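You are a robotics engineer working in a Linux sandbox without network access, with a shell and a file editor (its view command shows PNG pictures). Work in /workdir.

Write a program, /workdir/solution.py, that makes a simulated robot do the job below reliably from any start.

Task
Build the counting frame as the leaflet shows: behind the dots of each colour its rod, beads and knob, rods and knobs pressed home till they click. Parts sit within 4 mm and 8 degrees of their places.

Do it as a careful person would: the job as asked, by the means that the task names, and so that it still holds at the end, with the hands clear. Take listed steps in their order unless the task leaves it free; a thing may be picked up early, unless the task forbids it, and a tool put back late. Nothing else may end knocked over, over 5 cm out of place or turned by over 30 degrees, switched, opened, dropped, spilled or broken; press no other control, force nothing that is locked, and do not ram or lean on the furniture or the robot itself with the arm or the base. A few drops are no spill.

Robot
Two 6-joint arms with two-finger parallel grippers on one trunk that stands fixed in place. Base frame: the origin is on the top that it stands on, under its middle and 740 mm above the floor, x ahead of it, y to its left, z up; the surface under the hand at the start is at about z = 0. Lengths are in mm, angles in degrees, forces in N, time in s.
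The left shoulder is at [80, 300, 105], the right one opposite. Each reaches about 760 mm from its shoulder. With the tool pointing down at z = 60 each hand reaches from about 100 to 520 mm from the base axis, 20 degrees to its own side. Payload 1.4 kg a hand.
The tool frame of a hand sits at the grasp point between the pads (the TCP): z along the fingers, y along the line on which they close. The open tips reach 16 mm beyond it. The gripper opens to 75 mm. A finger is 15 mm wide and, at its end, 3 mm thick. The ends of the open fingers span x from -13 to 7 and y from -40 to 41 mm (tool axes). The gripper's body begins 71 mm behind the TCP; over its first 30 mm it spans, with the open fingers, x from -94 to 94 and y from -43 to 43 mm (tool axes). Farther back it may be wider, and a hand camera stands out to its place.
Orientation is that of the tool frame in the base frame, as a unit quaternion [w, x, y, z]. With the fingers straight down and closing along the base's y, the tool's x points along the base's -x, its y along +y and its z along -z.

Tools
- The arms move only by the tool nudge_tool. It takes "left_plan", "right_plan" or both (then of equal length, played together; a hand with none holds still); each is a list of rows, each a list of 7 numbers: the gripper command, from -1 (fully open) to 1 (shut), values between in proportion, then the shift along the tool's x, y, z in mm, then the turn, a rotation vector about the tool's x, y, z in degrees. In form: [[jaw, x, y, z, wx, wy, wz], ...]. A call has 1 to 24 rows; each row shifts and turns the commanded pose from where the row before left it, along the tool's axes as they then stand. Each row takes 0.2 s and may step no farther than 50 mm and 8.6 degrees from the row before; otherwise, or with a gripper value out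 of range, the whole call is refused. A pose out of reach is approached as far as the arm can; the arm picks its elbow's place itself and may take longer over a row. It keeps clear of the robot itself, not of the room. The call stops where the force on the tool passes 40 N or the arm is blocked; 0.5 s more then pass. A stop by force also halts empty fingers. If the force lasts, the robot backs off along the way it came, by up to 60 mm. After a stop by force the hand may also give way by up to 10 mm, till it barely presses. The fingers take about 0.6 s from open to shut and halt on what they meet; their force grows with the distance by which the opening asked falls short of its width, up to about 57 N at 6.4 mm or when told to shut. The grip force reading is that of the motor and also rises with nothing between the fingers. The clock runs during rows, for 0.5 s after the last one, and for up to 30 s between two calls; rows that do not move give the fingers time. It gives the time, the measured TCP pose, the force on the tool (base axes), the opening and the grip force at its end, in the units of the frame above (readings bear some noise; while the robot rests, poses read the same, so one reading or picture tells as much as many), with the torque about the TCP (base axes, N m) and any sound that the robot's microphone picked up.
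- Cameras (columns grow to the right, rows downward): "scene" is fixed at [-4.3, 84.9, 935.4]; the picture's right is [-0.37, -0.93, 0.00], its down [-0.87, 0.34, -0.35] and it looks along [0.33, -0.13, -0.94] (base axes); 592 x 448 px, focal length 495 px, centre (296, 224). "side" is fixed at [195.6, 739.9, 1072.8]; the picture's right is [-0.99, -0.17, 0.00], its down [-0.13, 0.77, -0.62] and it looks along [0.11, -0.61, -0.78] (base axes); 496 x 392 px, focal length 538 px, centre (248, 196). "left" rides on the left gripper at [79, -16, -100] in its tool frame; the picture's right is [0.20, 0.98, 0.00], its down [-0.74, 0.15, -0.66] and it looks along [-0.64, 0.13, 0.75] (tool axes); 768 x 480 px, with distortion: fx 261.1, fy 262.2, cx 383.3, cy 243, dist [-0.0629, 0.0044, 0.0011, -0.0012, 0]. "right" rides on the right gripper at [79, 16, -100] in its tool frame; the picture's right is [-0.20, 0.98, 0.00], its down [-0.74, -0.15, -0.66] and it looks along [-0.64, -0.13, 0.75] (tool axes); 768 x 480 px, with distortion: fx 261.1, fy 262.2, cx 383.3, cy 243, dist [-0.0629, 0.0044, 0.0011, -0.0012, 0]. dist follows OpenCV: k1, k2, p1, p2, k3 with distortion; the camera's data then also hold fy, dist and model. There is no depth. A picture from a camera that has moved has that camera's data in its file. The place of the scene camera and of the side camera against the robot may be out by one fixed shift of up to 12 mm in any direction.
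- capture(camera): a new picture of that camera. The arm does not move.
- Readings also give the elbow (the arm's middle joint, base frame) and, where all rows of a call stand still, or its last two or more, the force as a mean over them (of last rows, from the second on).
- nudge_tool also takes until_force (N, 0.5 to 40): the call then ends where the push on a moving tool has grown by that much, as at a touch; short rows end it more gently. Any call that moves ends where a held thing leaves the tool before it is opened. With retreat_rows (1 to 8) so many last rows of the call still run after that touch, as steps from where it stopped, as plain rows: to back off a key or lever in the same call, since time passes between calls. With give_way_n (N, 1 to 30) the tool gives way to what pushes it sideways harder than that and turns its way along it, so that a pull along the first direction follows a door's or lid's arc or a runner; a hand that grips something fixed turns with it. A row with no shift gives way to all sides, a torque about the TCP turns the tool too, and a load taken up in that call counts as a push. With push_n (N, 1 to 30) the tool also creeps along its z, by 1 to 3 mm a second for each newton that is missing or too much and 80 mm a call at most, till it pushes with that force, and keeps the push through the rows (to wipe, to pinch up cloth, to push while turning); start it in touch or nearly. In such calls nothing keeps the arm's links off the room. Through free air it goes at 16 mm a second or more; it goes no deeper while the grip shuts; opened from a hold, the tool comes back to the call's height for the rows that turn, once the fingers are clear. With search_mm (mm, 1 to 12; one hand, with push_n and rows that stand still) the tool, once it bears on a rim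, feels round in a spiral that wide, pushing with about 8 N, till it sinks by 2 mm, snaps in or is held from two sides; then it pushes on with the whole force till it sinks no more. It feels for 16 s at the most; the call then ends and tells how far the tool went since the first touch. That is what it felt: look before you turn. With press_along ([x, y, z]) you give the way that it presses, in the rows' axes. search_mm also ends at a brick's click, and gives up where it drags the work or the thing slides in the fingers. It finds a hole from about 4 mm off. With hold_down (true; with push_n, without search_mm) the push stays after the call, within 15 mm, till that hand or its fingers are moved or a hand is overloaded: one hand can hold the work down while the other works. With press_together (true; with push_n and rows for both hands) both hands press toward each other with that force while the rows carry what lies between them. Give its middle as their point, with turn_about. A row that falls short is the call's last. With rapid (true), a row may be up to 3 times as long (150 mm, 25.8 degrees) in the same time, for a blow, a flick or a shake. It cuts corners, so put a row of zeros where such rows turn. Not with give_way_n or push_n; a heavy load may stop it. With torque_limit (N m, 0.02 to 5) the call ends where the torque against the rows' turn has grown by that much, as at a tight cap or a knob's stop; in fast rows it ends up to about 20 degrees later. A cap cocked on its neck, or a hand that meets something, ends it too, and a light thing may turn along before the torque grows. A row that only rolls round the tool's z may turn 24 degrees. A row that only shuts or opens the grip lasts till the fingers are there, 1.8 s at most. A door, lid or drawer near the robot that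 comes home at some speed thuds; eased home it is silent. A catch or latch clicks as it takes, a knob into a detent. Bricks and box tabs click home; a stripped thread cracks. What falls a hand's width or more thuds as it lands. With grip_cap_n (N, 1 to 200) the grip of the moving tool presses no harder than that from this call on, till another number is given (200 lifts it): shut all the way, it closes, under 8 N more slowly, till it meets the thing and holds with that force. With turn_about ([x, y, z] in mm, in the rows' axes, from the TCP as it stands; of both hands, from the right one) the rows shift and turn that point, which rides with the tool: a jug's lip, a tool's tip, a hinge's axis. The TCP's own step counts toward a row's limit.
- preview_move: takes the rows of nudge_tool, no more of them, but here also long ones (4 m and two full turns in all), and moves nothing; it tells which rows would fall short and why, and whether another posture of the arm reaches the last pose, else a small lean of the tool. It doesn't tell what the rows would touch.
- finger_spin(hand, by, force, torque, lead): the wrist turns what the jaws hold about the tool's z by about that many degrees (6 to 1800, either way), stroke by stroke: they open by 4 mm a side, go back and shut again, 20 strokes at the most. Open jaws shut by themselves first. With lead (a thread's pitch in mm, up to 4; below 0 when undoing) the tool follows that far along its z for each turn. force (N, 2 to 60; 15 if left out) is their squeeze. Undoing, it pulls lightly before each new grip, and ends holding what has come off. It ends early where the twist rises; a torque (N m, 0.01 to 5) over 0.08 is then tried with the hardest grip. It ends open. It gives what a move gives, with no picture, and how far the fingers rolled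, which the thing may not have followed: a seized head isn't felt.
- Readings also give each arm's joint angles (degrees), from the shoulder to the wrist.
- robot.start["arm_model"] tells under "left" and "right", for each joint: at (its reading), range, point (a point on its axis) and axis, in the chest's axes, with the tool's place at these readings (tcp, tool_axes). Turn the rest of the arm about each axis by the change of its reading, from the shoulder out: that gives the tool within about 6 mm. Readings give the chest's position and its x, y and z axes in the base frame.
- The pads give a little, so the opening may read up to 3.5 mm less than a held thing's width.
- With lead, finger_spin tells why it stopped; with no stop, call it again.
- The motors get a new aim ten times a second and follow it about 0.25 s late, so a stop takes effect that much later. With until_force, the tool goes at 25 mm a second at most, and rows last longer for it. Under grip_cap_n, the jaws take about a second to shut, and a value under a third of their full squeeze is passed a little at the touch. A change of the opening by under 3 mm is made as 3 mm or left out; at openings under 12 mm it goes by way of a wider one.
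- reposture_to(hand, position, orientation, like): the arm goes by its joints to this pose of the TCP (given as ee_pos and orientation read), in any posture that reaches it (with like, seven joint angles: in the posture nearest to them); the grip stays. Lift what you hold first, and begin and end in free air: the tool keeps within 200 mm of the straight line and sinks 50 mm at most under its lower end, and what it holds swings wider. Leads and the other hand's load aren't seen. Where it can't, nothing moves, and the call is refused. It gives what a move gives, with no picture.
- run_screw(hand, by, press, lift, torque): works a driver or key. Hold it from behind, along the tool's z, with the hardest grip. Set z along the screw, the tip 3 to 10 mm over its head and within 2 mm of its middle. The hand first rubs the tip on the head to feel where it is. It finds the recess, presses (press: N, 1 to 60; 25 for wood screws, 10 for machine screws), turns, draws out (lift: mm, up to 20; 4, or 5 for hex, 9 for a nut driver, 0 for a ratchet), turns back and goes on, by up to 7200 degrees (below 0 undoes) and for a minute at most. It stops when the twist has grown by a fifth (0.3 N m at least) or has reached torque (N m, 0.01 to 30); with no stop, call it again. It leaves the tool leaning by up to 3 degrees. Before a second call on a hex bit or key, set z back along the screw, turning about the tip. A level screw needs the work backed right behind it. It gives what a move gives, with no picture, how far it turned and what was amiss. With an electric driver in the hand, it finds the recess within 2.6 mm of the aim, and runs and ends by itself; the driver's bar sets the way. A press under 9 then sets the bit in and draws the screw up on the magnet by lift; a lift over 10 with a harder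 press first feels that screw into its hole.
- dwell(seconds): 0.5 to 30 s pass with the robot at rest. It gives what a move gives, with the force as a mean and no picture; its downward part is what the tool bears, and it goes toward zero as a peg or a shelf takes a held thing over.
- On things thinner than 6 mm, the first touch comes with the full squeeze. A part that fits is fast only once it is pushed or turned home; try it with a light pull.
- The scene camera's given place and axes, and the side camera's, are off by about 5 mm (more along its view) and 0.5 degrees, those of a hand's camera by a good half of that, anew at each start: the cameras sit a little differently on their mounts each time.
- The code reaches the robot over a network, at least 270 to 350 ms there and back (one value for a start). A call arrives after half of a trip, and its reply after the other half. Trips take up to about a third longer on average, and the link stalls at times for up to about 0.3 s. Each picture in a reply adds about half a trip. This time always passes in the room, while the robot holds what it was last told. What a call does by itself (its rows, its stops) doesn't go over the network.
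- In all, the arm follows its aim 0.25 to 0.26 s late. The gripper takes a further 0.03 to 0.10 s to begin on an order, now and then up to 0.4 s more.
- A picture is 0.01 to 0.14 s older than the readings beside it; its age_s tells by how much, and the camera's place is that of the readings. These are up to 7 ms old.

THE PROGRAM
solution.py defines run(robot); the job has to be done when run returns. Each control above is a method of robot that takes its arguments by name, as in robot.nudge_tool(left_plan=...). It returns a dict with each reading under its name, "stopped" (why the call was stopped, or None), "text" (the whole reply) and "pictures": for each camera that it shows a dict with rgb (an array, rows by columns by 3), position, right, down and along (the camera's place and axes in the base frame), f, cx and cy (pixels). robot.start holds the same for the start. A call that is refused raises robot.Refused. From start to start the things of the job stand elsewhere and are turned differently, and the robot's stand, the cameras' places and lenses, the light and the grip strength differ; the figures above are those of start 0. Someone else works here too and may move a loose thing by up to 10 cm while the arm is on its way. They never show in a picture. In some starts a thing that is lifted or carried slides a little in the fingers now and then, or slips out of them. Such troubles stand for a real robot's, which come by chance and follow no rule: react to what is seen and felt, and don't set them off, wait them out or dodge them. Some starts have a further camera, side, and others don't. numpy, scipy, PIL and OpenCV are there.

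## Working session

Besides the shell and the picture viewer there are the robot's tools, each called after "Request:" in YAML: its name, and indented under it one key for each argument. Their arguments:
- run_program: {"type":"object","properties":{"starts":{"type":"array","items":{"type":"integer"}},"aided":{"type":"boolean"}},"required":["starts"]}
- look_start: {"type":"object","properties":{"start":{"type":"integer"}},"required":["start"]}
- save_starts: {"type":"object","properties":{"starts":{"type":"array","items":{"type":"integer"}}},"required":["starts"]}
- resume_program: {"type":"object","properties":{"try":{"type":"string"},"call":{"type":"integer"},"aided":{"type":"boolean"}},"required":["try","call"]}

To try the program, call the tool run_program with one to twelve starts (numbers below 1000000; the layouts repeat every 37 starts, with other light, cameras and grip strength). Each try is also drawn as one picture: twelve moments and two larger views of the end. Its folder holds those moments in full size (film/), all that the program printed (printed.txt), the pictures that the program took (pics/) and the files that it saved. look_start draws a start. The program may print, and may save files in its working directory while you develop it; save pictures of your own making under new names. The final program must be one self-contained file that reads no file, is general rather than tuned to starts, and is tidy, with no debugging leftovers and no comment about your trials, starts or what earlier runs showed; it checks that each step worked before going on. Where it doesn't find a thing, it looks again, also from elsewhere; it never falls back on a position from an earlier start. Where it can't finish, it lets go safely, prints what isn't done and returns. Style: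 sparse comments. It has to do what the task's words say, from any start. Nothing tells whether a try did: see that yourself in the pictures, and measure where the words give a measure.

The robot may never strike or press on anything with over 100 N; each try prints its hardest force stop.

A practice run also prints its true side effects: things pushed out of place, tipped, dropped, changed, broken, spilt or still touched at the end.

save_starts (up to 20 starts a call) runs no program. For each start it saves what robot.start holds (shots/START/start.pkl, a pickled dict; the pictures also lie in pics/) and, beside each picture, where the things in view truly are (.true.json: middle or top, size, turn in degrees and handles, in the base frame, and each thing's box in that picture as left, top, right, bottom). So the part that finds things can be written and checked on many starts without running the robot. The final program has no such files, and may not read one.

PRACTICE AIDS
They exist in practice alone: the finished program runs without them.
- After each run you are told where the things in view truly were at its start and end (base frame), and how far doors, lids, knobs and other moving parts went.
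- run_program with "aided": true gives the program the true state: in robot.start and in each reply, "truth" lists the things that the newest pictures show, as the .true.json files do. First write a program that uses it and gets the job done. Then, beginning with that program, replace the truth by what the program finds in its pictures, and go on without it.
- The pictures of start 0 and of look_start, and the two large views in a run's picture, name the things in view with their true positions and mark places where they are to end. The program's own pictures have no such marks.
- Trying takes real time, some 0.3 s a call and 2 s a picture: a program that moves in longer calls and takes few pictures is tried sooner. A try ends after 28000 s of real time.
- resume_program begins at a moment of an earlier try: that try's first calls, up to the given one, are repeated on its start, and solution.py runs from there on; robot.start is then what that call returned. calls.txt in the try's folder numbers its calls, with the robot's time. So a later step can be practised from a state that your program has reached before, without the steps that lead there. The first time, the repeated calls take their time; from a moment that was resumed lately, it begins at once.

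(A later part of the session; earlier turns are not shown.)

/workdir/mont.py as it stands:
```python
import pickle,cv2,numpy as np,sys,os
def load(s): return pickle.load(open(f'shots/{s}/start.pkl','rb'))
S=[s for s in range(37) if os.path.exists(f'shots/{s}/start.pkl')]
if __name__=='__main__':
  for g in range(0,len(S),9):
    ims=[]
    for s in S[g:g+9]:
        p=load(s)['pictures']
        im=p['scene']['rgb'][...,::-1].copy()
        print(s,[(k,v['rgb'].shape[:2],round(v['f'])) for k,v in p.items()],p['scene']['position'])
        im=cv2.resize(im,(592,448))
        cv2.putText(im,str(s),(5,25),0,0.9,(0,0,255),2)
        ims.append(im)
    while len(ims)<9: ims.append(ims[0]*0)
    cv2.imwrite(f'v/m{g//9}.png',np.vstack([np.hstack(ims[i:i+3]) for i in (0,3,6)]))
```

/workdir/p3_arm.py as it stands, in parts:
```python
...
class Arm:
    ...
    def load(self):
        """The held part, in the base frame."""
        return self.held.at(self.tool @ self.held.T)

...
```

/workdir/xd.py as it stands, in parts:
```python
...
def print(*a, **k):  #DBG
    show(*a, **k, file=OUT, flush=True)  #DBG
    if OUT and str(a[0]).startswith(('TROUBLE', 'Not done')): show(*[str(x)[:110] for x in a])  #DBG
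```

Request:
run_program:
  starts: [1,2,3,4,5,6,7,8]

```text
start 1: the program ran to its end; ended at 1956 s after 756 calls; force stops 0; side effects: none; picture: runs/023_start1/film.png
truly, at the start (base frame, mm): counting frame base middle [303.0, -15.0, 18.0], turned 178.0 degrees; red dough bead middle [402.0, 251.0, 22.0], turned 81.0 degrees; yellow dough bead middle [241.0, -227.0, 22.0], turned 150.0 degrees; yellow dough bead middle [257.0, 271.0, 22.0], turned -91.0 degrees; green dough bead middle [329.0, 258.0, 22.0], turned 175.0 degrees; green dough bead middle [476.0, 238.0, 22.0], turned -44.0 degrees; green dough bead middle [263.0, -303.0, 22.0], turned 119.0 degrees; blue dough bead middle [240.0, 190.0, 22.0], turned -138.0 degrees; blue dough bead middle [317.0, 176.0, 22.0], turned 3.0 degrees; blue dough bead middle [460.0, 157.0, 22.0], turned 144.0 degrees; blue dough bead middle [388.0, 169.0, 22.0], turned -75.0 degrees; red rod middle [463.0, -240.0, 43.0], turned -77.0 degrees; red knob middle [333.0, -287.0, 20.0], turned -77.0 degrees; yellow rod middle [441.0, -146.0, 60.0], turned -77.0 degrees; yellow knob middle [380.0, -194.0, 20.0], turned -77.0 degrees; green rod middle [474.0, -287.0, 77.0], turned -77.0 degrees
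truly, at the end (base frame, mm): counting frame base middle [303.0, -15.0, 18.0], turned 178.0 degrees; red dough bead middle [408.0, -26.0, 53.0], turned 64.0 degrees; yellow dough bead middle [338.0, -23.0, 53.0], turned 165.0 degrees; yellow dough bead middle [339.0, -24.0, 87.0], turned -136.0 degrees; green dough bead middle [268.0, -21.0, 53.0], turned 163.0 degrees; green dough bead middle [268.0, -22.0, 87.0], turned -66.0 degrees; green dough bead middle [267.0, -22.0, 121.0], turned 154.0 degrees; blue dough bead middle [198.0, -18.0, 155.0], turned -169.0 degrees; blue dough bead middle [199.0, -19.0, 121.0], turned -24.0 degrees; blue dough bead middle [197.0, -18.0, 87.0], turned 120.0 degrees; blue dough bead middle [199.0, -17.0, 53.0], turned -88.0 degrees; red knob middle [408.0, -26.0, 89.0], turned -37.0 degrees; yellow knob middle [338.0, -23.0, 123.0], turned -58.0 degrees; green knob middle [268.0, -21.0, 158.0], turned -18.0 degrees; blue rod middle [198.0, -18.0, 103.0], turned -37.0 degrees; blue knob middle [397.0, -274.0, 20.0], turned -76.0 degrees
TROUBLE no red rod is within reach 554.3 39
TROUBLE the green knob is not where it was 1645.3 215
TROUBLE the green knob did not click 1798.9 235
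TROUBLE no green knob is within reach 1877.5 243

start 2: the program ran to its end; ended at 864 s after 322 calls; force stops 0; side effects: count bead yellow2 is still touched; picture: runs/023_start2/film.png
truly, at the start (base frame, mm): counting frame base middle [263.0, -59.0, 18.0], turned 164.0 degrees; red dough bead middle [370.0, 247.0, 22.0], turned 86.0 degrees; yellow dough bead middle [264.0, -256.0, 22.0], turned 130.0 degrees; yellow dough bead middle [224.0, 254.0, 22.0], turned -86.0 degrees; green dough bead middle [297.0, 247.0, 22.0], turned -180.0 degrees; green dough bead middle [445.0, 239.0, 22.0], turned -39.0 degrees; green dough bead middle [259.0, -335.0, 22.0], turned 99.0 degrees; blue dough bead middle [214.0, 172.0, 22.0], turned -133.0 degrees; blue dough bead middle [292.0, 164.0, 22.0], turned 8.0 degrees; blue dough bead middle [436.0, 158.0, 22.0], turned 149.0 degrees; blue dough bead middle [363.0, 164.0, 22.0], turned -70.0 degrees; red rod middle [468.0, -344.0, 43.0], turned -97.0 degrees; red knob middle [330.0, -344.0, 20.0], turned -97.0 degrees; yellow rod middle [479.0, -249.0, 60.0], turned -97.0 degrees; yellow knob middle [406.0, -273.0, 20.0], turned -97.0 degrees; green rod middle [462.0, -392.0, 77.0], turned -97.0 degrees
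truly, at the end (base frame, mm): counting frame base middle [260.0, -56.0, 18.0], turned 165.0 degrees; red dough bead middle [360.0, -91.0, 53.0], turned 52.0 degrees; yellow dough bead middle [293.0, -71.0, 53.0], turned 159.0 degrees; yellow dough bead middle [334.0, 288.0, 433.0], turned -104.0 degrees; green dough bead middle [298.0, 248.0, 22.0], turned -180.0 degrees; green dough bead middle [446.0, 240.0, 22.0], turned -39.0 degrees; green dough bead middle [258.0, -334.0, 22.0], turned 100.0 degrees; blue dough bead middle [215.0, 173.0, 22.0], turned -133.0 degrees; blue dough bead middle [293.0, 165.0, 22.0], turned 8.0 degrees; blue dough bead middle [437.0, 159.0, 22.0], turned 149.0 degrees; blue dough bead middle [363.0, 165.0, 22.0], turned -70.0 degrees; red rod middle [359.0, -90.0, 52.0], turned -59.0 degrees; red knob middle [329.0, -343.0, 20.0], turned -96.0 degrees; yellow rod middle [292.0, -72.0, 69.0], turned -65.0 degrees; yellow knob middle [405.0, -271.0, 20.0], turned -96.0 degrees; green rod middle [224.0, -54.0, 86.0], turned 33.0 degrees
TROUBLE no room to fit the yellow bead 846.3 83
TROUBLE no room to fit the yellow bead 860.0 84
TROUBLE no room to fit the yellow bead 860.0 85
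TROUBLE no room to fit the yellow bead 860.0 86

start 3: the program ran to its end; ended at 1824 s after 703 calls; force stops 0; side effects: count bead yellow1 broken; picture: runs/023_start3/film.png
truly, at the start (base frame, mm): counting frame base middle [331.0, -32.0, 18.0], turned -23.0 degrees; red dough bead middle [344.0, 245.0, 22.0], turned 92.0 degrees; yellow dough bead middle [177.0, -270.0, 22.0], turned 142.0 degrees; yellow dough bead middle [198.0, 238.0, 22.0], turned -80.0 degrees; green dough bead middle [272.0, 238.0, 22.0], turned -174.0 degrees; green dough bead middle [420.0, 246.0, 22.0], turned -33.0 degrees; green dough bead middle [188.0, -349.0, 22.0], turned 111.0 degrees; blue dough bead middle [197.0, 155.0, 22.0], turned -127.0 degrees; blue dough bead middle [276.0, 155.0, 22.0], turned 14.0 degrees; blue dough bead middle [419.0, 164.0, 22.0], turned 155.0 degrees; blue dough bead middle [346.0, 162.0, 22.0], turned -64.0 degrees; red rod middle [395.0, -317.0, 43.0], turned -85.0 degrees; red knob middle [259.0, -344.0, 20.0], turned -85.0 degrees; yellow rod middle [387.0, -221.0, 60.0], turned -85.0 degrees; yellow knob middle [319.0, -259.0, 20.0], turned -85.0 degrees; green rod middle [398.0, -364.0, 77.0], turned -85.0 degrees
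truly, at the end (base frame, mm): counting frame base middle [331.0, -32.0, 18.0], turned -23.0 degrees; red dough bead middle [236.0, 15.0, 53.0], turned 72.0 degrees; yellow dough bead middle [301.0, -13.0, 53.0], turned -25.0 degrees; yellow dough bead middle [301.0, -12.0, 87.0], turned -121.0 degrees; green dough bead middle [367.0, -40.0, 87.0], turned -163.0 degrees; green dough bead middle [365.0, -39.0, 53.0], turned -36.0 degrees; green dough bead middle [367.0, -39.0, 121.0], turned 167.0 degrees; blue dough bead middle [499.0, -112.0, 17.0], turned -91.0 degrees; blue dough bead middle [606.0, 242.0, 23.0], turned 51.0 degrees; blue dough bead middle [551.0, 174.0, 23.0], turned -171.0 degrees; blue dough bead middle [430.0, -67.0, 53.0], turned -46.0 degrees; red knob middle [237.0, 15.0, 89.0], turned 65.0 degrees; yellow knob middle [301.0, -12.0, 123.0], turned -46.0 degrees; green rod middle [366.0, -39.0, 86.0], turned -16.0 degrees; green knob middle [229.0, -278.0, 20.0], turned -55.0 degrees; blue rod middle [430.0, -66.0, 103.0], turned -68.0 degrees
TROUBLE the right arm was stopped: stopped in row 22 (right hand): the arm was blocked (arm near the robot's body); th 712.5 61
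TROUBLE the green knob is not where it was 1557.5 200
TROUBLE the green knob is not where it was 1648.0 211
TROUBLE the green knob is not where it was 1742.8 222

start 4: the program ran to its end; ended at 1503 s after 651 calls; force stops 0; side effects: count bead green1 broken; picture: runs/023_start4/film.png
truly, at the start (base frame, mm): counting frame base middle [365.0, -227.0, 18.0], turned -175.0 degrees; red dough bead middle [376.0, 59.0, 22.0], turned 99.0 degrees; yellow dough bead middle [232.0, -420.0, 22.0], turned 134.0 degrees; yellow dough bead middle [232.0, 34.0, 22.0], turned -73.0 degrees; green dough bead middle [305.0, 43.0, 22.0], turned -167.0 degrees; green dough bead middle [451.0, 68.0, 22.0], turned -26.0 degrees; green dough bead middle [231.0, -499.0, 22.0], turned 103.0 degrees; blue dough bead middle [241.0, -48.0, 22.0], turned -120.0 degrees; blue dough bead middle [318.0, -39.0, 22.0], turned 21.0 degrees; blue dough bead middle [460.0, -13.0, 22.0], turned 162.0 degrees; blue dough bead middle [387.0, -24.0, 22.0], turned -57.0 degrees; red rod middle [440.0, -497.0, 43.0], turned -93.0 degrees; red knob middle [303.0, -505.0, 20.0], turned -93.0 degrees; yellow rod middle [446.0, -401.0, 60.0], turned -93.0 degrees; yellow knob middle [374.0, -429.0, 20.0], turned -93.0 degrees; green rod middle [438.0, -545.0, 77.0], turned -93.0 degrees
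truly, at the end (base frame, mm): counting frame base middle [365.0, -227.0, 18.0], turned -176.0 degrees; red dough bead middle [469.0, -226.0, 53.0], turned 62.0 degrees; yellow dough bead middle [399.0, -231.0, 53.0], turned 157.0 degrees; yellow dough bead middle [400.0, -232.0, 87.0], turned -116.0 degrees; green dough bead middle [330.0, -237.0, 53.0], turned 170.0 degrees; green dough bead middle [331.0, -238.0, 121.0], turned -58.0 degrees; green dough bead middle [331.0, -236.0, 87.0], turned 146.0 degrees; blue dough bead middle [259.0, -243.0, 155.0], turned -173.0 degrees; blue dough bead middle [260.0, -243.0, 87.0], turned -37.0 degrees; blue dough bead middle [262.0, -242.0, 121.0], turned 143.0 degrees; blue dough bead middle [261.0, -242.0, 53.0], turned -97.0 degrees; red rod middle [470.0, -226.0, 52.0], turned -72.0 degrees; red knob middle [470.0, -226.0, 89.0], turned -124.0 degrees; yellow rod middle [400.0, -232.0, 69.0], turned -84.0 degrees; yellow knob middle [400.0, -232.0, 123.0], turned -75.0 degrees; green rod middle [330.0, -237.0, 86.0], turned 66.0 degrees

start 5: the program ran to its end; ended at 1263 s after 473 calls; force stops 2, the hardest at 40 N; side effects: count bead blue1 is still touched; picture: runs/023_start5/film.png
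truly, at the start (base frame, mm): counting frame base middle [363.0, -207.0, 18.0], turned 10.0 degrees; red dough bead middle [346.0, 58.0, 22.0], turned 79.0 degrees; yellow dough bead middle [137.0, -481.0, 22.0], turned 150.0 degrees; yellow dough bead middle [202.0, 84.0, 22.0], turned -93.0 degrees; green dough bead middle [274.0, 68.0, 22.0], turned 173.0 degrees; green dough bead middle [419.0, 41.0, 22.0], turned -46.0 degrees; green dough bead middle [159.0, -556.0, 22.0], turned 119.0 degrees; blue dough bead middle [182.0, 3.0, 22.0], turned -140.0 degrees; blue dough bead middle [258.0, -14.0, 22.0], turned 1.0 degrees; blue dough bead middle [400.0, -38.0, 22.0], turned 142.0 degrees; blue dough bead middle [328.0, -23.0, 22.0], turned -77.0 degrees; red rod middle [359.0, -495.0, 43.0], turned -77.0 degrees; red knob middle [229.0, -541.0, 20.0], turned -77.0 degrees; yellow rod middle [337.0, -401.0, 60.0], turned -77.0 degrees; yellow knob middle [276.0, -448.0, 20.0], turned -77.0 degrees; green rod middle [370.0, -541.0, 77.0], turned -77.0 degrees
truly, at the end (base frame, mm): counting frame base middle [362.0, -207.0, 18.0], turned 10.0 degrees; red dough bead middle [259.0, -218.0, 53.0], turned 37.0 degrees; yellow dough bead middle [327.0, -206.0, 93.0], turned -124.0 degrees; yellow dough bead middle [351.0, -199.0, 58.0], turned -76.0 degrees; green dough bead middle [395.0, -193.0, 93.0], turned 116.0 degrees; green dough bead middle [395.0, -194.0, 127.0], turned -57.0 degrees; green dough bead middle [420.0, -188.0, 58.0], turned -80.0 degrees; blue dough bead middle [315.0, -296.0, 428.0], turned 121.0 degrees; blue dough bead middle [259.0, -11.0, 22.0], turned 0.0 degrees; blue dough bead middle [401.0, -36.0, 22.0], turned 141.0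 degrees; blue dough bead middle [329.0, -20.0, 22.0], turned -78.0 degrees; red rod middle [258.0, -218.0, 52.0], turned -27.0 degrees; red knob middle [229.0, -541.0, 20.0], turned -77.0 degrees; yellow rod middle [327.0, -206.0, 69.0], turned -46.0 degrees; yellow knob middle [276.0, -448.0, 20.0], turned -77.0 degrees; green rod middle [396.0, -194.0, 86.0], turned -26.0 degrees
TROUBLE the right arm was stopped: stopped in row 1 (right hand): the force on the tool passed its limit at 40 N (the  1011.1 118
TROUBLE the right arm was stopped: stopped in row 1 (right hand): the force on the tool passed its limit at 40 N (the  1120.3 131
TROUBLE no room to fit the blue bead 1243.7 145
TROUBLE no room to fit the blue bead 1260.3 146

start 6: the program ran to its end; ended at 1981 s after 875 calls; force stops 0; side effects: none; picture: runs/023_start6/film.png
truly, at the start (base frame, mm): counting frame base middle [365.0, -278.0, 18.0], turned 108.0 degrees; red dough bead middle [333.0, 46.0, 22.0], turned 88.0 degrees; yellow dough bead middle [187.0, -516.0, 22.0], turned 134.0 degrees; yellow dough bead middle [186.0, 50.0, 22.0], turned -84.0 degrees; green dough bead middle [260.0, 45.0, 22.0], turned -178.0 degrees; green dough bead middle [408.0, 41.0, 22.0], turned -37.0 degrees; green dough bead middle [187.0, -595.0, 22.0], turned 103.0 degrees; blue dough bead middle [179.0, -33.0, 22.0], turned -131.0 degrees; blue dough bead middle [257.0, -38.0, 22.0], turned 10.0 degrees; blue dough bead middle [401.0, -41.0, 22.0], turned 151.0 degrees; blue dough bead middle [328.0, -37.0, 22.0], turned -68.0 degrees; red rod middle [396.0, -592.0, 43.0], turned -93.0 degrees; red knob middle [258.0, -600.0, 20.0], turned -93.0 degrees; yellow rod middle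 [402.0, -496.0, 60.0], turned -93.0 degrees; yellow knob middle [330.0, -524.0, 20.0], turned -93.0 degrees; green rod middle [393.0, -640.0, 77.0], turned -93.0 degrees
truly, at the end (base frame, mm): counting frame base middle [365.0, -278.0, 18.0], turned 108.0 degrees; red dough bead middle [390.0, -380.0, 53.0], turned 52.0 degrees; yellow dough bead middle [370.0, -314.0, 53.0], turned 155.0 degrees; yellow dough bead middle [368.0, -313.0, 87.0], turned -120.0 degrees; green dough bead middle [348.0, -247.0, 87.0], turned 56.0 degrees; green dough bead middle [347.0, -246.0, 53.0], turned -113.0 degrees; green dough bead middle [347.0, -246.0, 121.0], turned 116.0 degrees; blue dough bead middle [327.0, -180.0, 87.0], turned -153.0 degrees; blue dough bead middle [327.0, -180.0, 155.0], turned -26.0 degrees; blue dough bead middle [326.0, -179.0, 53.0], turned 153.0 degrees; blue dough bead middle [327.0, -180.0, 121.0], turned -57.0 degrees; red rod middle [390.0, -380.0, 52.0], turned -53.0 degrees; red knob middle [390.0, -380.0, 89.0], turned -44.0 degrees; yellow rod middle [369.0, -314.0, 69.0], turned -102.0 degrees; yellow knob middle [369.0, -314.0, 123.0], turned -53.0 degrees; green rod middle [348.0, -247.0, 86.0], turned 37.0 degrees
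TROUBLE the red knob does not find its way in 1439.1 202
TROUBLE the red knob does not find its way in 1613.8 244

start 7: the program ran to its end; ended at 1937 s after 732 calls; force stops 0; side effects: none; picture: runs/023_start7/film.png
truly, at the start (base frame, mm): counting frame base middle [251.0, -28.0, 18.0], turned 38.0 degrees; red dough bead middle [396.0, 293.0, 22.0], turned 92.0 degrees; yellow dough bead middle [228.0, -251.0, 22.0], turned 139.0 degrees; yellow dough bead middle [250.0, 287.0, 22.0], turned -80.0 degrees; green dough bead middle [324.0, 287.0, 22.0], turned -174.0 degrees; green dough bead middle [471.0, 293.0, 22.0], turned -33.0 degrees; green dough bead middle [235.0, -329.0, 22.0], turned 108.0 degrees; blue dough bead middle [248.0, 204.0, 22.0], turned -127.0 degrees; blue dough bead middle [327.0, 204.0, 22.0], turned 14.0 degrees; blue dough bead middle [471.0, 212.0, 22.0], turned 155.0 degrees; blue dough bead middle [397.0, 211.0, 22.0], turned -64.0 degrees; red rod middle [443.0, -306.0, 43.0], turned -88.0 degrees; red knob middle [307.0, -328.0, 20.0], turned -88.0 degrees; yellow rod middle [439.0, -210.0, 60.0], turned -88.0 degrees; yellow knob middle [370.0, -245.0, 20.0], turned -88.0 degrees; green rod middle [445.0, -354.0, 77.0], turned -88.0 degrees
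truly, at the end (base frame, mm): counting frame base middle [251.0, -28.0, 18.0], turned 38.0 degrees; red dough bead middle [164.0, -89.0, 53.0], turned 18.0 degrees; yellow dough bead middle [218.0, -45.0, 87.0], turned -170.0 degrees; yellow dough bead middle [220.0, -44.0, 53.0], turned 164.0 degrees; green dough bead middle [274.0, 0.0, 121.0], turned 137.0 degrees; green dough bead middle [275.0, -1.0, 87.0], turned -93.0 degrees; green dough bead middle [275.0, -1.0, 53.0], turned -172.0 degrees; blue dough bead middle [328.0, 43.0, 155.0], turned -143.0 degrees; blue dough bead middle [329.0, 43.0, 53.0], turned -22.0 degrees; blue dough bead middle [328.0, 42.0, 87.0], turned 145.0 degrees; blue dough bead middle [330.0, 42.0, 121.0], turned -104.0 degrees; red knob middle [164.0, -88.0, 89.0], turned -27.0 degrees; yellow knob middle [219.0, -44.0, 123.0], turned -49.0 degrees; green rod middle [274.0, -1.0, 86.0], turned -39.0 degrees; green knob middle [305.0, -250.0, 20.0], turned -88.0 degrees; blue rod middle [329.0, 42.0, 103.0], turned -39.0 degrees
TROUBLE the green rod is not where it was 427.3 21
TROUBLE the green knob is not where it was 1657.1 214
TROUBLE the green knob is not where it was 1752.9 225
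TROUBLE the green knob is not where it was 1848.6 236

start 8: the program ran to its end; ended at 1528 s after 605 calls; force stops 0; side effects: count knob yellow is still touched; picture: runs/023_start8/film.png
truly, at the start (base frame, mm): counting frame base middle [314.0, -32.0, 18.0], turned 37.0 degrees; red dough bead middle [381.0, 278.0, 22.0], turned 85.0 degrees; yellow dough bead middle [203.0, -272.0, 22.0], turned 144.0 degrees; yellow dough bead middle [235.0, 288.0, 22.0], turned -87.0 degrees; green dough bead middle [308.0, 280.0, 22.0], turned 179.0 degrees; green dough bead middle [455.0, 269.0, 22.0], turned -40.0 degrees; green dough bead middle [217.0, -349.0, 22.0], turned 113.0 degrees; blue dough bead middle [224.0, 206.0, 22.0], turned -134.0 degrees; blue dough bead middle [302.0, 197.0, 22.0], turned 7.0 degrees; blue dough bead middle [445.0, 188.0, 22.0], turned 148.0 degrees; blue dough bead middle [372.0, 196.0, 22.0], turned -71.0 degrees; red rod middle [422.0, -309.0, 43.0], turned -83.0 degrees; red knob middle [288.0, -342.0, 20.0], turned -83.0 degrees; yellow rod middle [410.0, -214.0, 60.0], turned -83.0 degrees; yellow knob middle [345.0, -254.0, 20.0], turned -83.0 degrees; green rod middle [428.0, -357.0, 77.0], turned -83.0 degrees
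truly, at the end (base frame, mm): counting frame base middle [314.0, -32.0, 18.0], turned 37.0 degrees; red dough bead middle [225.0, -90.0, 53.0], turned -8.0 degrees; yellow dough bead middle [281.0, -48.0, 53.0], turned -158.0 degrees; yellow dough bead middle [281.0, -48.0, 87.0], turned 86.0 degrees; green dough bead middle [337.0, -6.0, 121.0], turned -173.0 degrees; green dough bead middle [338.0, -6.0, 87.0], turned -94.0 degrees; green dough bead middle [337.0, -6.0, 53.0], turned 176.0 degrees; blue dough bead middle [393.0, 36.0, 155.0], turned -176.0 degrees; blue dough bead middle [393.0, 37.0, 87.0], turned -26.0 degrees; blue dough bead middle [395.0, 35.0, 121.0], turned 133.0 degrees; blue dough bead middle [394.0, 36.0, 53.0], turned -76.0 degrees; red knob middle [225.0, -89.0, 89.0], turned -24.0 degrees; yellow rod middle [281.0, -48.0, 69.0], turned -57.0 degrees; yellow knob middle [309.0, -299.0, 444.0], turned -94.0 degrees; green rod middle [337.0, -6.0, 86.0], turned -35.0 degrees; green knob middle [281.0, -265.0, 20.0], turned -83.0 degrees
TROUBLE the yellow knob does not sit in the hand as it should 1479.5 193
TROUBLE the yellow rod is not where it was 1492.8 195
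TROUBLE the yellow rod is not where it was 1507.7 197
TROUBLE the yellow rod is not where it was 1521.0 199
```

```bash
cd /workdir; for s in 1 2 3 4 5 6 7 8; do echo "--- $s"; awk '/^==/{if(l)print l; l=$2" "$3" "$4" b"$6" t"$8":"} /END/{l=l" "$NF} /^  press/{p=$2"/"$3} /^  home/{l=l" press "p} /TROUBLE/{l=l" T"} END{print l}' runs/023_start$s/debug.txt | grep -v bead | tr '\n' '|' | sed 's/ right/ R/g;s/ left/ L/g'; echo; done
```

```text
--- 1
blue rod R b1 t25: IN press 14/0.0|green rod R b2 t25: IN press 20/1.2|yellow rod R b2 t20: IN press 8/0.0 T|red rod R b1 t25: IN press 20/1.2|red knob R b4 t15: -- IN press 8/0.0|yellow knob R b4 t15: -- -- IN press 20/0.0|green knob R b4 t15: T|green knob R b4 t15: IN T T|
--- 2
blue rod R b0 t20: IN press 8/0.0|green rod R b8 t45: IN press 26/2.0|yellow rod R b1 t15: IN press 14/0.0|red rod R b0 t15: -- IN press 8/0.0|
--- 3
blue rod R b2 t30: IN press 14/0.0|green rod R b2 t25: IN press 14/0.0|yellow rod R b2 t20: IN press 14/0.0|red rod R b0 t20: IN press 14/0.0|red knob R b4 t10: IN press 20/0.0|yellow knob R b3 t10: IN press 8/0.0|green knob R b6 t20: T|green knob R b6 t20: T|green knob R b6 t20: T|
--- 4
blue rod R b0 t20: IN press 8/0.0|green rod R b14 t45: IN press 14/0.0|yellow rod R b1 t15: IN press 20/0.0|red rod R b1 t15: IN press 20/0.0|red knob R b3 t5: IN press 14/0.0|yellow knob R b3 t5: -- IN press 8/0.0|green knob R b3 t10: IN press 8/0.0|blue knob R b6 t20: -- IN press 14/0.0|
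--- 5
blue rod R b1 t30: IN press 20/0.0|green rod R b1 t30: IN press 20/0.0|yellow rod R b1 t30: IN press 14/0.0|red rod R b0 t20: IN press 8/0.0|
--- 6
blue rod R b0 t20: IN press 20/0.0|green rod R b13 t45: IN press 14/0.0|yellow rod R b1 t15: IN press 14/0.0|red rod R b1 t20: IN press 20/0.0|red knob R b7 t25: -- -- -- -- -- T -- -- -- -- -- T -- -- IN press 20/0.0|yellow knob R b2 t5: IN press 20/0.0|green knob R b3 t10: IN press 20/0.0|blue knob R b8 t25: -- -- IN press 20/0.0|
--- 7
blue rod R b1 t30: IN press 20/1.2|green rod R b2 t30: T|green rod R b2 t30: IN press 20/1.2|yellow rod R b2 t30: IN press 20/1.2|red rod R b1 t25: -- -- -- IN press 14/0.0|red knob R b3 t5: IN press 14/0.0|yellow knob R b3 t5: IN press 14/0.0|green knob R b4 t15: T|green knob R b4 t15: T|green knob R b4 t15: T|
--- 8
blue rod R b2 t35: IN press 8/0.0|green rod R b2 t30: IN press 14/0.0|yellow rod R b1 t30: IN press 14/0.0|red rod R b0 t20: IN press 14/0.0|red knob R b2 t5: -- IN press 14/0.0|yellow knob R b2 t5: T T T T|
```

View /workdir/runs/023_start6/film.png

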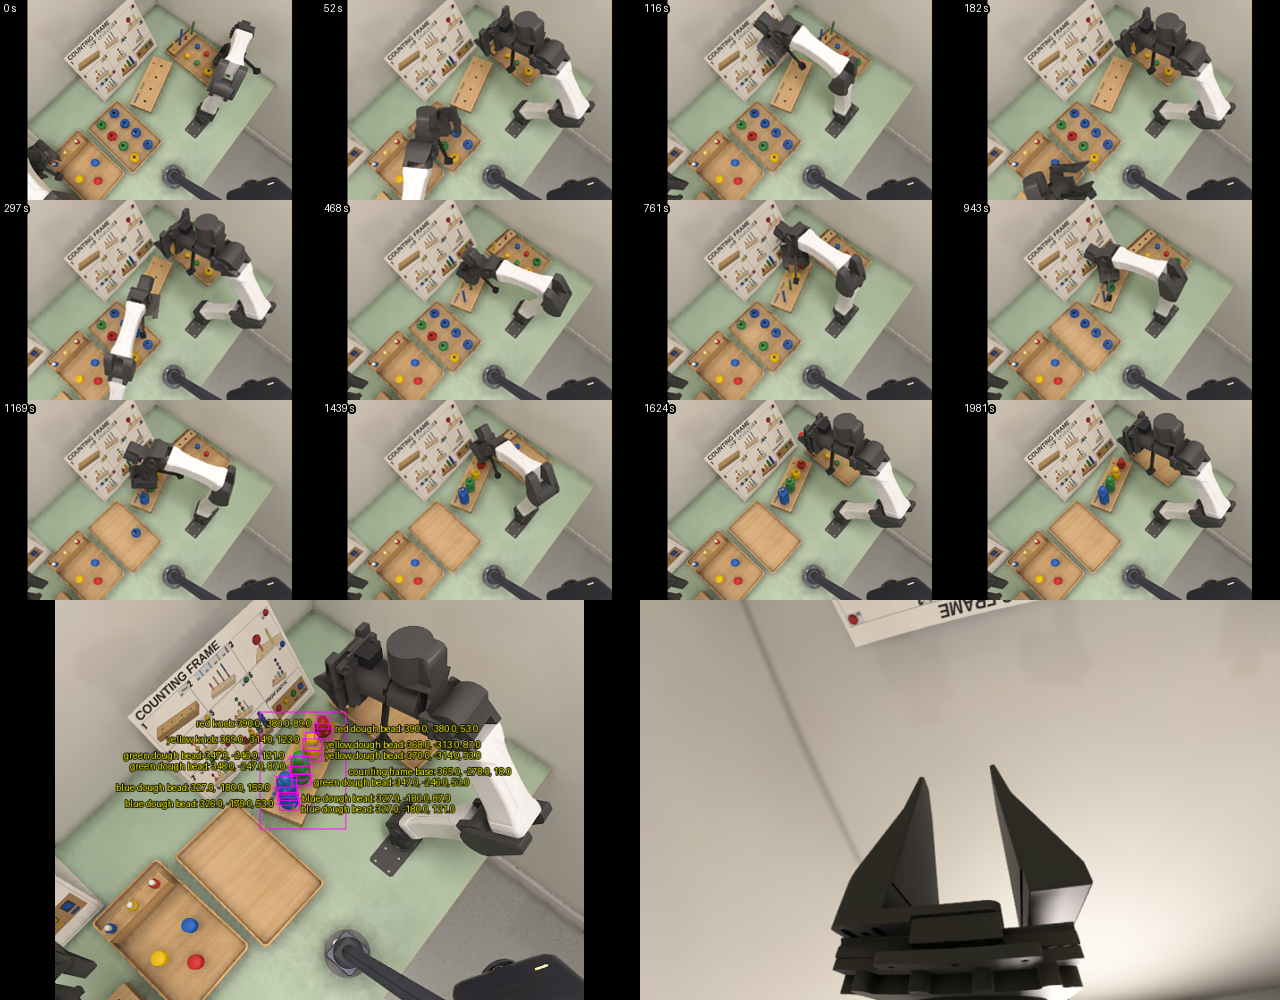

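```bash
cd /workdir && for s in 3 5; do echo "--- $s"; sed -n '/== red bead/,/== red knob/p' runs/023_start$s/debug.txt | grep -v "seen\|peg\|hover\|held" | cut -c1-150; done
```

```text
--- 3
== red bead left burden 3 tilt 15  622.2 [351.1 250.3  22. ]
shut [-0.1 -0.5  1.4] p [347.  250.8  27.9] F [0.6, 0.1, -0.9] w 35.2 g 6.3
  fit burden 1 yaw -30 [-61.   -0.1 101.2  65.2   8.   30.2]
  thread [-2.2 -0.6 -6.2]
  down [-1.4 -0.7  5.4] p [246.5  18.2  63. ] F [-0.3, -0.1, 2.8] w 36.4 g 4.3
== yellow bead right burden 9 tilt 15  693.1 [ 194.1 -269.3   22. ]
   !! 712.5 ["stopped in row 22 (right hand): the arm was blocked (arm near the robot's body); the commanded pose is now the measured one"]
TROUBLE the right arm was stopped: stopped in row 22 (right hand): the arm was blocked (arm near the robot's body); the commanded pose is now the meas
stock 13 [] rest [('blue rod', 0.5)] [ 336.9 -440.   509.8]
== yellow bead right burden 9 tilt 15  771.0 [ 193.1 -270.6   22. ]
   !! 790.6 ["right hand out of reach, approached as far as the arm can: row 8 (row 8: the arm would meet the robot's body; short by 3.0 mm and 0.0 de
   !! 792.5 ["right hand out of reach, approached as far as the arm can: row 3 (row 3: the arm would meet the robot's body; short by 4.0 mm and 0.0 de
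   !! 794.5 ["right hand out of reach, approached as far as the arm can: row 3 (row 3: the arm would meet the robot's body; short by 3.0 mm and 0.0 de
shut [ 0.1  0.9 12.6] p [ 169.5 -268.6   45.9] F [0.6, 4.3, 18.9] w 32.5 g 3.6
   !! 822.4 ['right hand out of reach, approached as far as the arm can: row 10 (row 10: joint 4 at its end (1 is at the shoulder); short by 3.0 mm an
  fit burden 4 yaw 170 [ 57.6  18.7  77.7  78.1 -16.7 113.4]
  thread [-1.1 -4.9 -5.1]
  down [-6.6  0.6  4.6] p [321.   -9.   76.2] F [0.6, -0.4, 2.7] w 33.0 g 2.3
== yellow bead left burden 4 tilt 15  877.7 [203.4 241.   22. ]
shut [0.8 0.1 2.2] p [200.2 239.3  28.9] F [2.4, 0.8, 1.4] w 35.5 g 5.8
  fit burden 1 yaw -30 [-54.1  13.5  78.9  73.8   6.3  23.2]
  thread [-0.6 -0.7 -8.1]
  down [ 0.1 -0.7  9.9] p [313.   -7.8 100.4] F [0.3, -0.7, 2.3] w 37.6 g 4.8
== green bead left burden 8 tilt 30  944.0 [425.4 254.4  22. ]
shut [1.5 0.3 1. ] p [421.1 255.2  23.6] F [-1.8, -0.2, 1.3] w 36.9 g 4.1
  fit burden 2 yaw -20 [-53.3  17.7  68.2  68.3  16.   29.6]
  thread [ 2.8  0.1 -7.5]
  down [-1.6 -0.7  1.6] p [375.  -32.8  90.2] F [3.1, -3.8, 1.1] w 36.9 g 4.3
== green bead left burden 8 tilt 30  1005.6 [277.4 243.9  22. ]
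shut [ 0.8 -0.4  2.2] p [271.4 242.6  26.2] F [1.9, -0.3, 2.7] w 37.2 g 4.2
  fit burden 1 yaw -20 [-53.4  18.3  67.2  69.3  16.1  29.8]
  thread [ 3.9  0.1 -9.3]
  down [ 4.6 -1.3  3.7] p [379.7 -34.4  91.2] F [2.4, -3.3, 3.1] w 34.8 g 4.5
== green bead right burden 8 tilt 25  1068.7 [ 205.2 -348.2   22. ]
shut [ 4.  -2.9  3.1] p [ 205.2 -345.7   30.2] F [0.5, 0.6, 3.2] w 37.0 g 3.9
  fit burden 2 yaw 0 [ 48.5  16.3  68.   78.1 -19.9 -45.9]
  thread [ 1.9 -0.2 -9.2]
  down [-2.   0.8 -0.7] p [378.  -34.6 127.7] F [2.9, 3.2, 1.6] w 37.0 g 3.8
== blue bead right burden 8 tilt 30  1139.4 [206.7 158.8  22. ]
shut [ 4.4 -0.6  1.3] p [199.8 147.7  24.7] F [2.1, 2.7, 0.2] w 37.6 g 3.7
  fit burden 1 yaw 10 [ 38.2  15.2  63.9  72.3 -14.1 -24.7]
  thread [ 4.9  2.1 -0.8]
  down [8.8 1.9 4.3] p [452.5 -58.  123.5] F [4.0, 2.6, 1.7] w 34.4 g 6.5
== blue bead right burden 8 tilt 30  1207.8 [282.2 160.6  22. ]
shut [ 2.6 -0.1  2.4] p [281.2 154.6  25.2] F [-1.1, 0.3, 1.9] w 37.0 g 3.6
  fit burden 1 yaw 20 [ 35.2  15.1  64.2  71.6  -7.4 -13.1]
  board lost 27.0 35.0
  thread [10.2  0.5 -2.2]
  down [15.6  3.3 10.9] p [455.2 -53.9 133.1] F [5.8, 1.9, 2.6] w 37.0 g 3.5
== blue bead right burden 8 tilt 30  1272.9 [353.6 169.3  22. ]
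shut [0.2 0.1 0.4] p [351.4 165.2  26.8] F [1.8, 2.0, 0.3] w 37.5 g 4.4
  fit burden 1 yaw 20 [ 35.2  15.   64.1  71.6  -7.4 -13. ]
  board lost 25.0 25.0
  board lost 23.0 23.0
  board lost 30.0 30.0
  thread [ 4.5 -0.2 -7. ]
  down [2.9 1.1 3.4] p [445.3 -59.6 127.6] F [2.9, 1.3, 1.1] w 37.4 g 2.8
== blue bead right burden 10 tilt 35  1334.5 [424.6 172.3  22. ]
shut [ 0.1 -0.   0.2] p [423.5 167.   26.8] F [0.8, 3.0, 0.5] w 35.5 g 6.4
  fit burden 0 yaw 30 [32.2  7.8 75.1 61.  -1.4 -2.1]
  board lost 15.0 15.0
  board lost 11.0 12.0
  board lost 14.0 14.0
  thread [ 4.2 -0.6  2. ]
  down [12.9  1.  11.3] p [454.1 -54.3 168. ] F [2.4, -0.7, 0.4] w 35.5 g 6.6
== red knob right burden 4 tilt 10  1394.9 [ 277.1 -341.9   19.6]
--- 5
== red bead right burden 3 tilt 15  614.2 [352.4  53.   22. ]
shut [-0.1  0.3 -0.3] p [349.1  52.8  29.9] F [3.3, 3.6, 0.2] w 38.0 g 3.8
  fit burden 1 yaw 10 [ 25.2 -28.2 123.3  70.3  -3.6 -14.4]
  thread [  0.4  -0.1 -11.1]
  down [-0.9  0.8  1.1] p [ 259.  -220.8   57.4] F [2.4, 0.0, 2.3] w 38.0 g 5.3
== yellow bead right burden 7 tilt 30  673.5 [210.   83.5  22. ]
shut [ 0.9 -0.2  0.9] p [204.4  80.5  34.3] F [1.3, 4.0, 0.3] w 35.3 g 5.5
  fit burden 1 yaw 10 [ 22.4 -26.  116.9  59.6  -5.7 -10.9]
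  thread [ 9.   0.5 -3.2]
  down [18.2  2.9  9.2] p [ 344.6 -204.6   65.2] F [1.4, 0.3, 2.0] w 35.3 g 5.0
== yellow bead right burden 3 tilt 15  738.7 [ 135.6 -485.8   22. ]
shut [0.9 0.7 1.7] p [ 133.8 -482.8   28.8] F [-1.7, 0.3, 1.6] w 37.6 g 3.6
  fit burden 1 yaw 10 [ 20.4 -12.2 105.7  72.   -2.8  -9.9]
  thread [ 0.9  0.5 -7.8]
  down [-1.  -0.1  3.8] p [ 329.  -209.9   93.7] F [1.3, -0.6, 3.8] w 35.6 g 5.0
== green bead right burden 7 tilt 30  799.9 [ 154.1 -562.9   22. ]
shut [2.2 0.3 0.8] p [ 154.5 -555.7   29. ] F [0.1, -2.0, 2.3] w 35.0 g 5.8
  fit burden 1 yaw 10 [ 19.4 -10.   99.4  61.3  -5.   -8.1]
  thread [ 5.4  1.  -4.3]
  down [13.6  1.8  8.1] p [ 412.4 -194.8   94.5] F [1.5, 0.0, 2.3] w 34.6 g 4.7
== green bead right burden 7 tilt 30  861.2 [282.6  67.   22. ]
shut [2.6 0.2 1.4] p [277.6  65.   30.2] F [-1.3, -2.0, 1.2] w 37.3 g 4.1
  fit burden 2 yaw 10 [18.7 -9.6 98.4 61.6 -4.1 -7.7]
  thread [ 2.7 -0.1 -6.8]
  down [0.6 1.3 2.6] p [ 400.4 -197.8   93. ] F [0.3, -0.5, 2.3] w 36.3 g 4.6
== green bead right burden 3 tilt 20  920.8 [429.1  39.1  22. ]
shut [2.1 0.1 2.5] p [421.7  36.1  28.9] F [-0.5, -1.1, 0.8] w 35.0 g 6.2
  fit burden 0 yaw 20 [15.7 -1.4 88.3 72.3  1.7  4.2]
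  thread [ -0.1  -0.6 -10.3]
  down [3.1 0.3 9.5] p [ 401.3 -197.6  133. ] F [1.6, 0.5, 3.1] w 36.0 g 6.9
== blue bead right burden 6 tilt 25  979.5 [189.3   3.   22. ]
   !! 1011.1 ['stopped in row 1 (right hand): the force on the tool passed its limit at 40 N (the readings are from after the stop); the commanded pos
TROUBLE the right arm was stopped: stopped in row 1 (right hand): the force on the tool passed its limit at 40 N (the readings are from after the stop
stock 8 [] rest [] [ 168.5 -647.   541.2]
== blue bead right burden 6 tilt 25  1086.8 [186.8   6.   22. ]
   !! 1120.3 ['stopped in row 1 (right hand): the force on the tool passed its limit at 40 N (the readings are from after the stop); the commanded pos
TROUBLE the right arm was stopped: stopped in row 1 (right hand): the force on the tool passed its limit at 40 N (the readings are from after the stop
stock 8 [] rest [] [ 168.5 -647.   541.2]
== blue bead right burden 6 tilt 25  1205.2 [185.1   9.1  22. ]
shut [ 7.  -0.4  7.2] p [173.1  14.8  39.8] F [-1.2, -8.7, 22.4] w 37.0 g 3.8
TROUBLE no room to fit the blue bead 1243.7 145
  board again [ 0.4 -0.2  0.6 -0.1 -0.2  1.2]
TROUBLE no room to fit the blue bead 1260.3 146
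  board again [ 0.  -0.   0.5 -0.  -0.1 -0. ]
```

```bash
cd /workdir && for s in 4; do echo "--- $s"; sed -n '/== red bead/,/== red knob/p' runs/023_start$s/debug.txt | grep -v "seen\|peg\|hover\|held" | cut -c1-150; done; tail -5 runs/023_start4/printed.txt | cut -c1-300
```

```text
--- 4
== red bead right burden 3 tilt 10  579.5 [370.1  60.4  22. ]
shut [-1.   0.1  1.2] p [364.9  56.2  22.2] F [-2.4, -2.2, 0.8] w 35.0 g 6.3
  fit burden 0 yaw -10 [ 10.9  25.3  71.6  73.2  -3.  -20.6]
  thread [ 0.1 -0.  -9.6]
  down [ 0.7  1.  10.5] p [ 464.6 -226.5   62.1] F [-0.2, -0.2, 1.4] w 35.2 g 3.6
== yellow bead right burden 3 tilt 10  633.7 [ 228.3 -423.5   22. ]
shut [ 0.8 -0.2  0.6] p [ 227.3 -422.6   25.5] F [-1.7, 0.8, 0.9] w 35.4 g 5.0
  fit burden 0 yaw -10 [ 12.1  10.2  83.9  76.7  -3.8 -21.9]
  thread [-0.8 -0.5 -6.6]
  down [-1.1  0.2  2.1] p [ 396.2 -233.2   63.2] F [0.4, 0.1, 1.1] w 36.3 g 2.8
== yellow bead right burden 3 tilt 10  690.4 [226.9  36.2  22. ]
shut [0.9 0.3 1.8] p [224.4  32.3  22.8] F [-2.1, -2.9, -0.2] w 37.4 g 3.4
  fit burden 0 yaw -10 [ 12.    9.3  85.4  76.1  -3.5 -22.1]
  thread [-0.   0.5 -7.5]
  down [-0.9  0.4  1.3] p [ 394.4 -232.2   88.3] F [4.0, 1.7, 1.3] w 37.0 g 3.2
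== green bead right burden 3 tilt 15  745.7 [300.5  44.3  22. ]
shut [ 0.5 -0.2  1.4] p [297.3  40.4  23.4] F [0.4, 1.4, 2.0] w 33.2 g 5.7
  fit burden 1 yaw 40 [ 9.7 -7.4 94.5 79.3  8.2 29.8]
  thread [ 4.5  0.3 -7.3]
  down [ 5.8 -0.1  8.2] p [ 329.8 -235.2  106.7] F [1.4, 0.4, 3.4] w 32.3 g 2.8
== green bead right burden 5 tilt 20  808.5 [ 228.  -503.2   22. ]
shut [0.1 0.8 1.6] p [ 225.2 -500.5   28.6] F [-0.9, 0.8, 2.1] w 35.2 g 6.3
  fit burden 1 yaw -20 [ 19.   -9.8  96.5  77.5 -12.8 -37.2]
  thread [ 1.1  0.7 -7.8]
  down [-1.1  0.   0.3] p [ 324.5 -238.3   95.7] F [3.0, 1.8, 2.0] w 37.2 g 3.2
== green bead right burden 5 tilt 25  874.4 [444.2  68.7  22. ]
shut [ 0.9 -0.1  2.6] p [441.1  64.9  25.7] F [-1.9, 0.3, 1.6] w 37.4 g 3.8
  fit burden 0 yaw 10 [ 12.7 -13.  100.2  66.1  -0.3  -2.7]
  thread [ 0.3  0.6 -8.1]
  down [-1.8  0.4 -0.4] p [ 323.3 -238.8  125.6] F [2.0, 0.2, 2.8] w 37.0 g 3.5
== blue bead right burden 5 tilt 25  929.1 [380.7 -22.4  22. ]
shut [ 0.5 -0.   1.4] p [378.6 -26.3  24.2] F [-0.9, -0.4, 2.4] w 35.2 g 5.7
  fit burden 0 yaw 10 [ 17.8 -28.9 101.2  81.7  -2.9  -7. ]
  thread [ 3.1 -0.3 -9.2]
  down [ 1.3  0.  -0. ] p [ 255.5 -244.4  127.5] F [1.7, 0.9, 2.6] w 36.7 g 3.5
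== blue bead right burden 5 tilt 25  988.8 [312.5 -35.2  22. ]
shut [ 1.3 -0.7  2.6] p [309.3 -41.   24.5] F [0.0, 0.6, 0.6] w 36.3 g 5.7
  fit burden 0 yaw 10 [ 18.4 -28.4 101.3  82.   -3.4  -7.4]
  thread [ 6.7 -0.7 -6.5]
  down [3.2 0.7 0.2] p [ 256.6 -244.3  127.7] F [1.3, 2.2, 1.6] w 36.7 g 2.7
== blue bead right burden 5 tilt 25  1054.4 [453.6 -12.9  22. ]
shut [-0.4  0.4 -0.4] p [451.8 -15.3  24.8] F [-1.1, -0.5, 0.1] w 36.3 g 5.4
  fit burden 0 yaw 10 [ 17.5 -28.8 101.9  81.5  -2.9  -6.6]
  thread [ 1.4  0.1 -9.1]
  down [-0.4  0.7  0.2] p [ 255.3 -244.3  129.4] F [2.1, -0.4, 2.1] w 37.2 g 3.3
== blue bead right burden 5 tilt 25  1119.7 [236.6 -47.9  22. ]
shut [1.7 0.1 2.1] p [233.1 -52.5  25.3] F [-0.1, -1.2, 0.8] w 35.4 g 5.9
  fit burden 0 yaw 20 [ 14.  -27.5 101.1  81.8   2.6   5.4]
  thread [ 0.6 -0.4 -8.4]
  down [3.4 0.7 4.1] p [ 257.1 -243.2  162.7] F [1.9, -0.6, 2.0] w 35.6 g 4.2
== red knob right burden 3 tilt 5  1178.9 [ 299.4 -507.3   19.6]
```

```bash
cd /workdir && ls shots/0/pics; python3 - <<'E'
import json,glob
for f in glob.glob('/workdir/shots/0/pics/*right.true.json'):
    j=json.load(open(f)); print(type(j), len(j)); print(json.dumps(j)[:900])
E
cat tr.py; sed -n '/== yellow bead/,/== green/p' runs/023_start5/debug.txt | head -22;  sed -n '/== blue bead/,/== red/p' runs/023_start3/debug.txt | head -36
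```

```text
000_left.json
000_left.png
000_left.true.json
000_right.json
000_right.png
000_right.true.json
000_scene.json
000_scene.png
000_scene.true.json
000_side.json
000_side.png
000_side.true.json
<class 'dict'> 2
{"time_s": 0.0, "things": [{"name": "counting frame base", "centre": [341.0, -7.0, 18.0], "size": [290.0, 110.0, 36.0], "yaw": -156.0, "tilt": 0, "foot_top_z": [0.0, 36.0], "box": [656, -19, 789, 199]}, {"name": "red dough bead", "centre": [396.0, 277.0, 22.0], "size": [45.0, 45.0, 34.0], "yaw": 92.0, "tilt": 0, "foot_top_z": [5.0, 39.0]}, {"name": "yellow dough bead", "centre": [270.0, -212.0, 22.0], "size": [45.0, 45.0, 34.0], "yaw": 137.0, "tilt": 0, "foot_top_z": [5.0, 39.0]}, {"name": "yellow dough bead", "centre": [249.0, 270.0, 22.0], "size": [45.0, 45.0, 34.0], "yaw": -80.0, "tilt": 0, "foot_top_z": [5.0, 39.0]}, {"name": "green dough bead", "centre": [323.0, 271.0, 22.0], "size": [45.0, 45.0, 34.0], "yaw": -174.0, "tilt": 0, "foot_top_z": [5.0, 39.0]}, {"name": "green dough bead", "centre": [471.0, 277.0, 22.0], "size": [45.0, 45.0, 34.0], "yaw": -33.0, "tilt": 0, "foot_top_z": 
import json,glob,numpy as np
from mont import *
def truth(s):
    out={}
    for f in glob.glob(f'shots/{s}/pics/*.true.json'):
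        for t in json.load(open(f))['things']:
            out[(t['name'],tuple(t['centre']))]=t
    return list(out.values())
if __name__=='__main__':
  names={}
  for s in S:
    T=truth(s); st=load(s)
    for t in T: names.setdefault(t['name'],[]).append(t['centre']+t['size']+[t['tilt']])
    b=[t for t in T if 'frame base' in t['name']][0]
    print(s,len(T),b['centre'],b['yaw'],[(t['name'][0],[int(x) for x in t['centre'][:2]]) for t in sorted(T,key=lambda t:t['name']) if 'rod' in t['name']],np.round(st['left_ee_pos']).astype(int),np.round(st['right_ee_pos']).astype(int))
  for n,v in names.items(): print(n,len(v),np.min(v,0),np.max(v,0))
== yellow bead right burden 7 tilt 30  673.5 [210.   83.5  22. ]
  seen [-5.2 -1.5  9.7] 0.93 1.0 
  seen [-0.3 -1.5  0.6] 0.95 1.0 
  seen [-0.5 -0.5  0.2] 0.85 0.92 
  seen [0.2 0.  0.1] 0.83 0.9 
  seen [0.2 0.2 0.2] 0.91 0.9 
shut [ 0.9 -0.2  0.9] p [204.4  80.5  34.3] F [1.3, 4.0, 0.3] w 35.3 g 5.5
  held [ 0.7  0.7 -0. ] 2.9388118047964325e-05
  peg [ 0.3 -0.6 -0. ] 21.0 21.0
  fit burden 1 yaw 10 [ 22.4 -26.  116.9  59.6  -5.7 -10.9]
  peg [ 0.1 -0.3 -0. ] 42.0 47.0
  hover [-0.7 -1.1 -2.1]
  peg [-0.2 -0.1 -0. ] 41.0 46.0
  hover [ 0.8 -1.   1.7]
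  peg [-0.4 -0.2 -0. ] 39.0 42.0
  thread [ 9.   0.5 -3.2]
  down [18.2  2.9  9.2] p [ 344.6 -204.6   65.2] F [1.4, 0.3, 2.0] w 35.3 g 5.0
== yellow bead right burden 3 tilt 15  738.7 [ 135.6 -485.8   22. ]
  seen [-2.   2.   4.7] 1.0 1.0 
  seen [0.5 1.  1.3] 0.97 1.0 
  seen [0.5 0.6 0.1] 0.88 1.0 
shut [0.9 0.7 1.7] p [ 133.8 -482.8   28.8] F [-1.7, 0.3, 1.6] w 37.6 g 3.6
== blue bead right burden 8 tilt 30  1139.4 [206.7 158.8  22. ]
  seen [-4.1 -5.3  4.6] 0.98 1.0 
  seen [-0.3 -1.1  0.2] 0.97 1.0 
  seen [-0.1 -0.5 -0.8] 0.9 0.97 
  seen [ 0.2  0.2 -0.4] 0.91 0.93 
  seen [-0.  -0.1  0.2] 0.93 0.93 
shut [ 4.4 -0.6  1.3] p [199.8 147.7  24.7] F [2.1, 2.7, 0.2] w 37.6 g 3.7
  held [-6.6  0.4 -3.1] 3.153868271083753e-05
  peg [ 0.4 -0.2  0. ] 43.0 43.0
  fit burden 1 yaw 10 [ 38.2  15.2  63.9  72.3 -14.1 -24.7]
  peg [-0.4 -0.   0. ] 48.0 48.0
  hover [ 0.5 -0.5 -3.2]
  peg [-0.6  0.1 -0. ] 48.0 48.0
  hover [1.3 0.1 1.6]
  peg [-0.8  0.9 -0. ] 42.0 42.0
  thread [ 4.9  2.1 -0.8]
  down [8.8 1.9 4.3] p [452.5 -58.  123.5] F [4.0, 2.6, 1.7] w 34.4 g 6.5
== blue bead right burden 8 tilt 30  1207.8 [282.2 160.6  22. ]
  seen [-2.1 -5.3  4.4] 0.98 1.0 
  seen [0.3 0.  1. ] 0.97 1.0 
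  seen [-0.1 -0.8 -1.6] 0.92 0.98 
shut [ 2.6 -0.1  2.4] p [281.2 154.6  25.2] F [-1.1, 0.3, 1.9] w 37.0 g 3.6
  held [-2.1  0.7 -3.4] 3.9195414739104225e-05
  peg [-0.7  0.6  0. ] 22.0 22.0
  fit burden 1 yaw 20 [ 35.2  15.1  64.2  71.6  -7.4 -13.1]
  peg [-0.1  1.   0. ] 46.0 46.0
  hover [-3.   1.1 -1.8]
  board lost 27.0 35.0
  peg [-0.5  0.4  0. ] 46.0 46.0
  hover [ 1.1 -0.6  1.5]
  peg [-0.3  1.6  0. ] 42.0 44.0
  thread [10.2  0.5 -2.2]
  down [15.6  3.3 10.9] p [455.2 -53.9 133.1] F [5.8, 1.9, 2.6] w 37.0 g 3.5
== blue bead right burden 8 tilt 30  1272.9 [353.6 169.3  22. ]
  seen [-2.4 -3.   4. ] 0.95 1.0 
  seen [-0.2 -0.3  0.1] 0.88 1.0 
```

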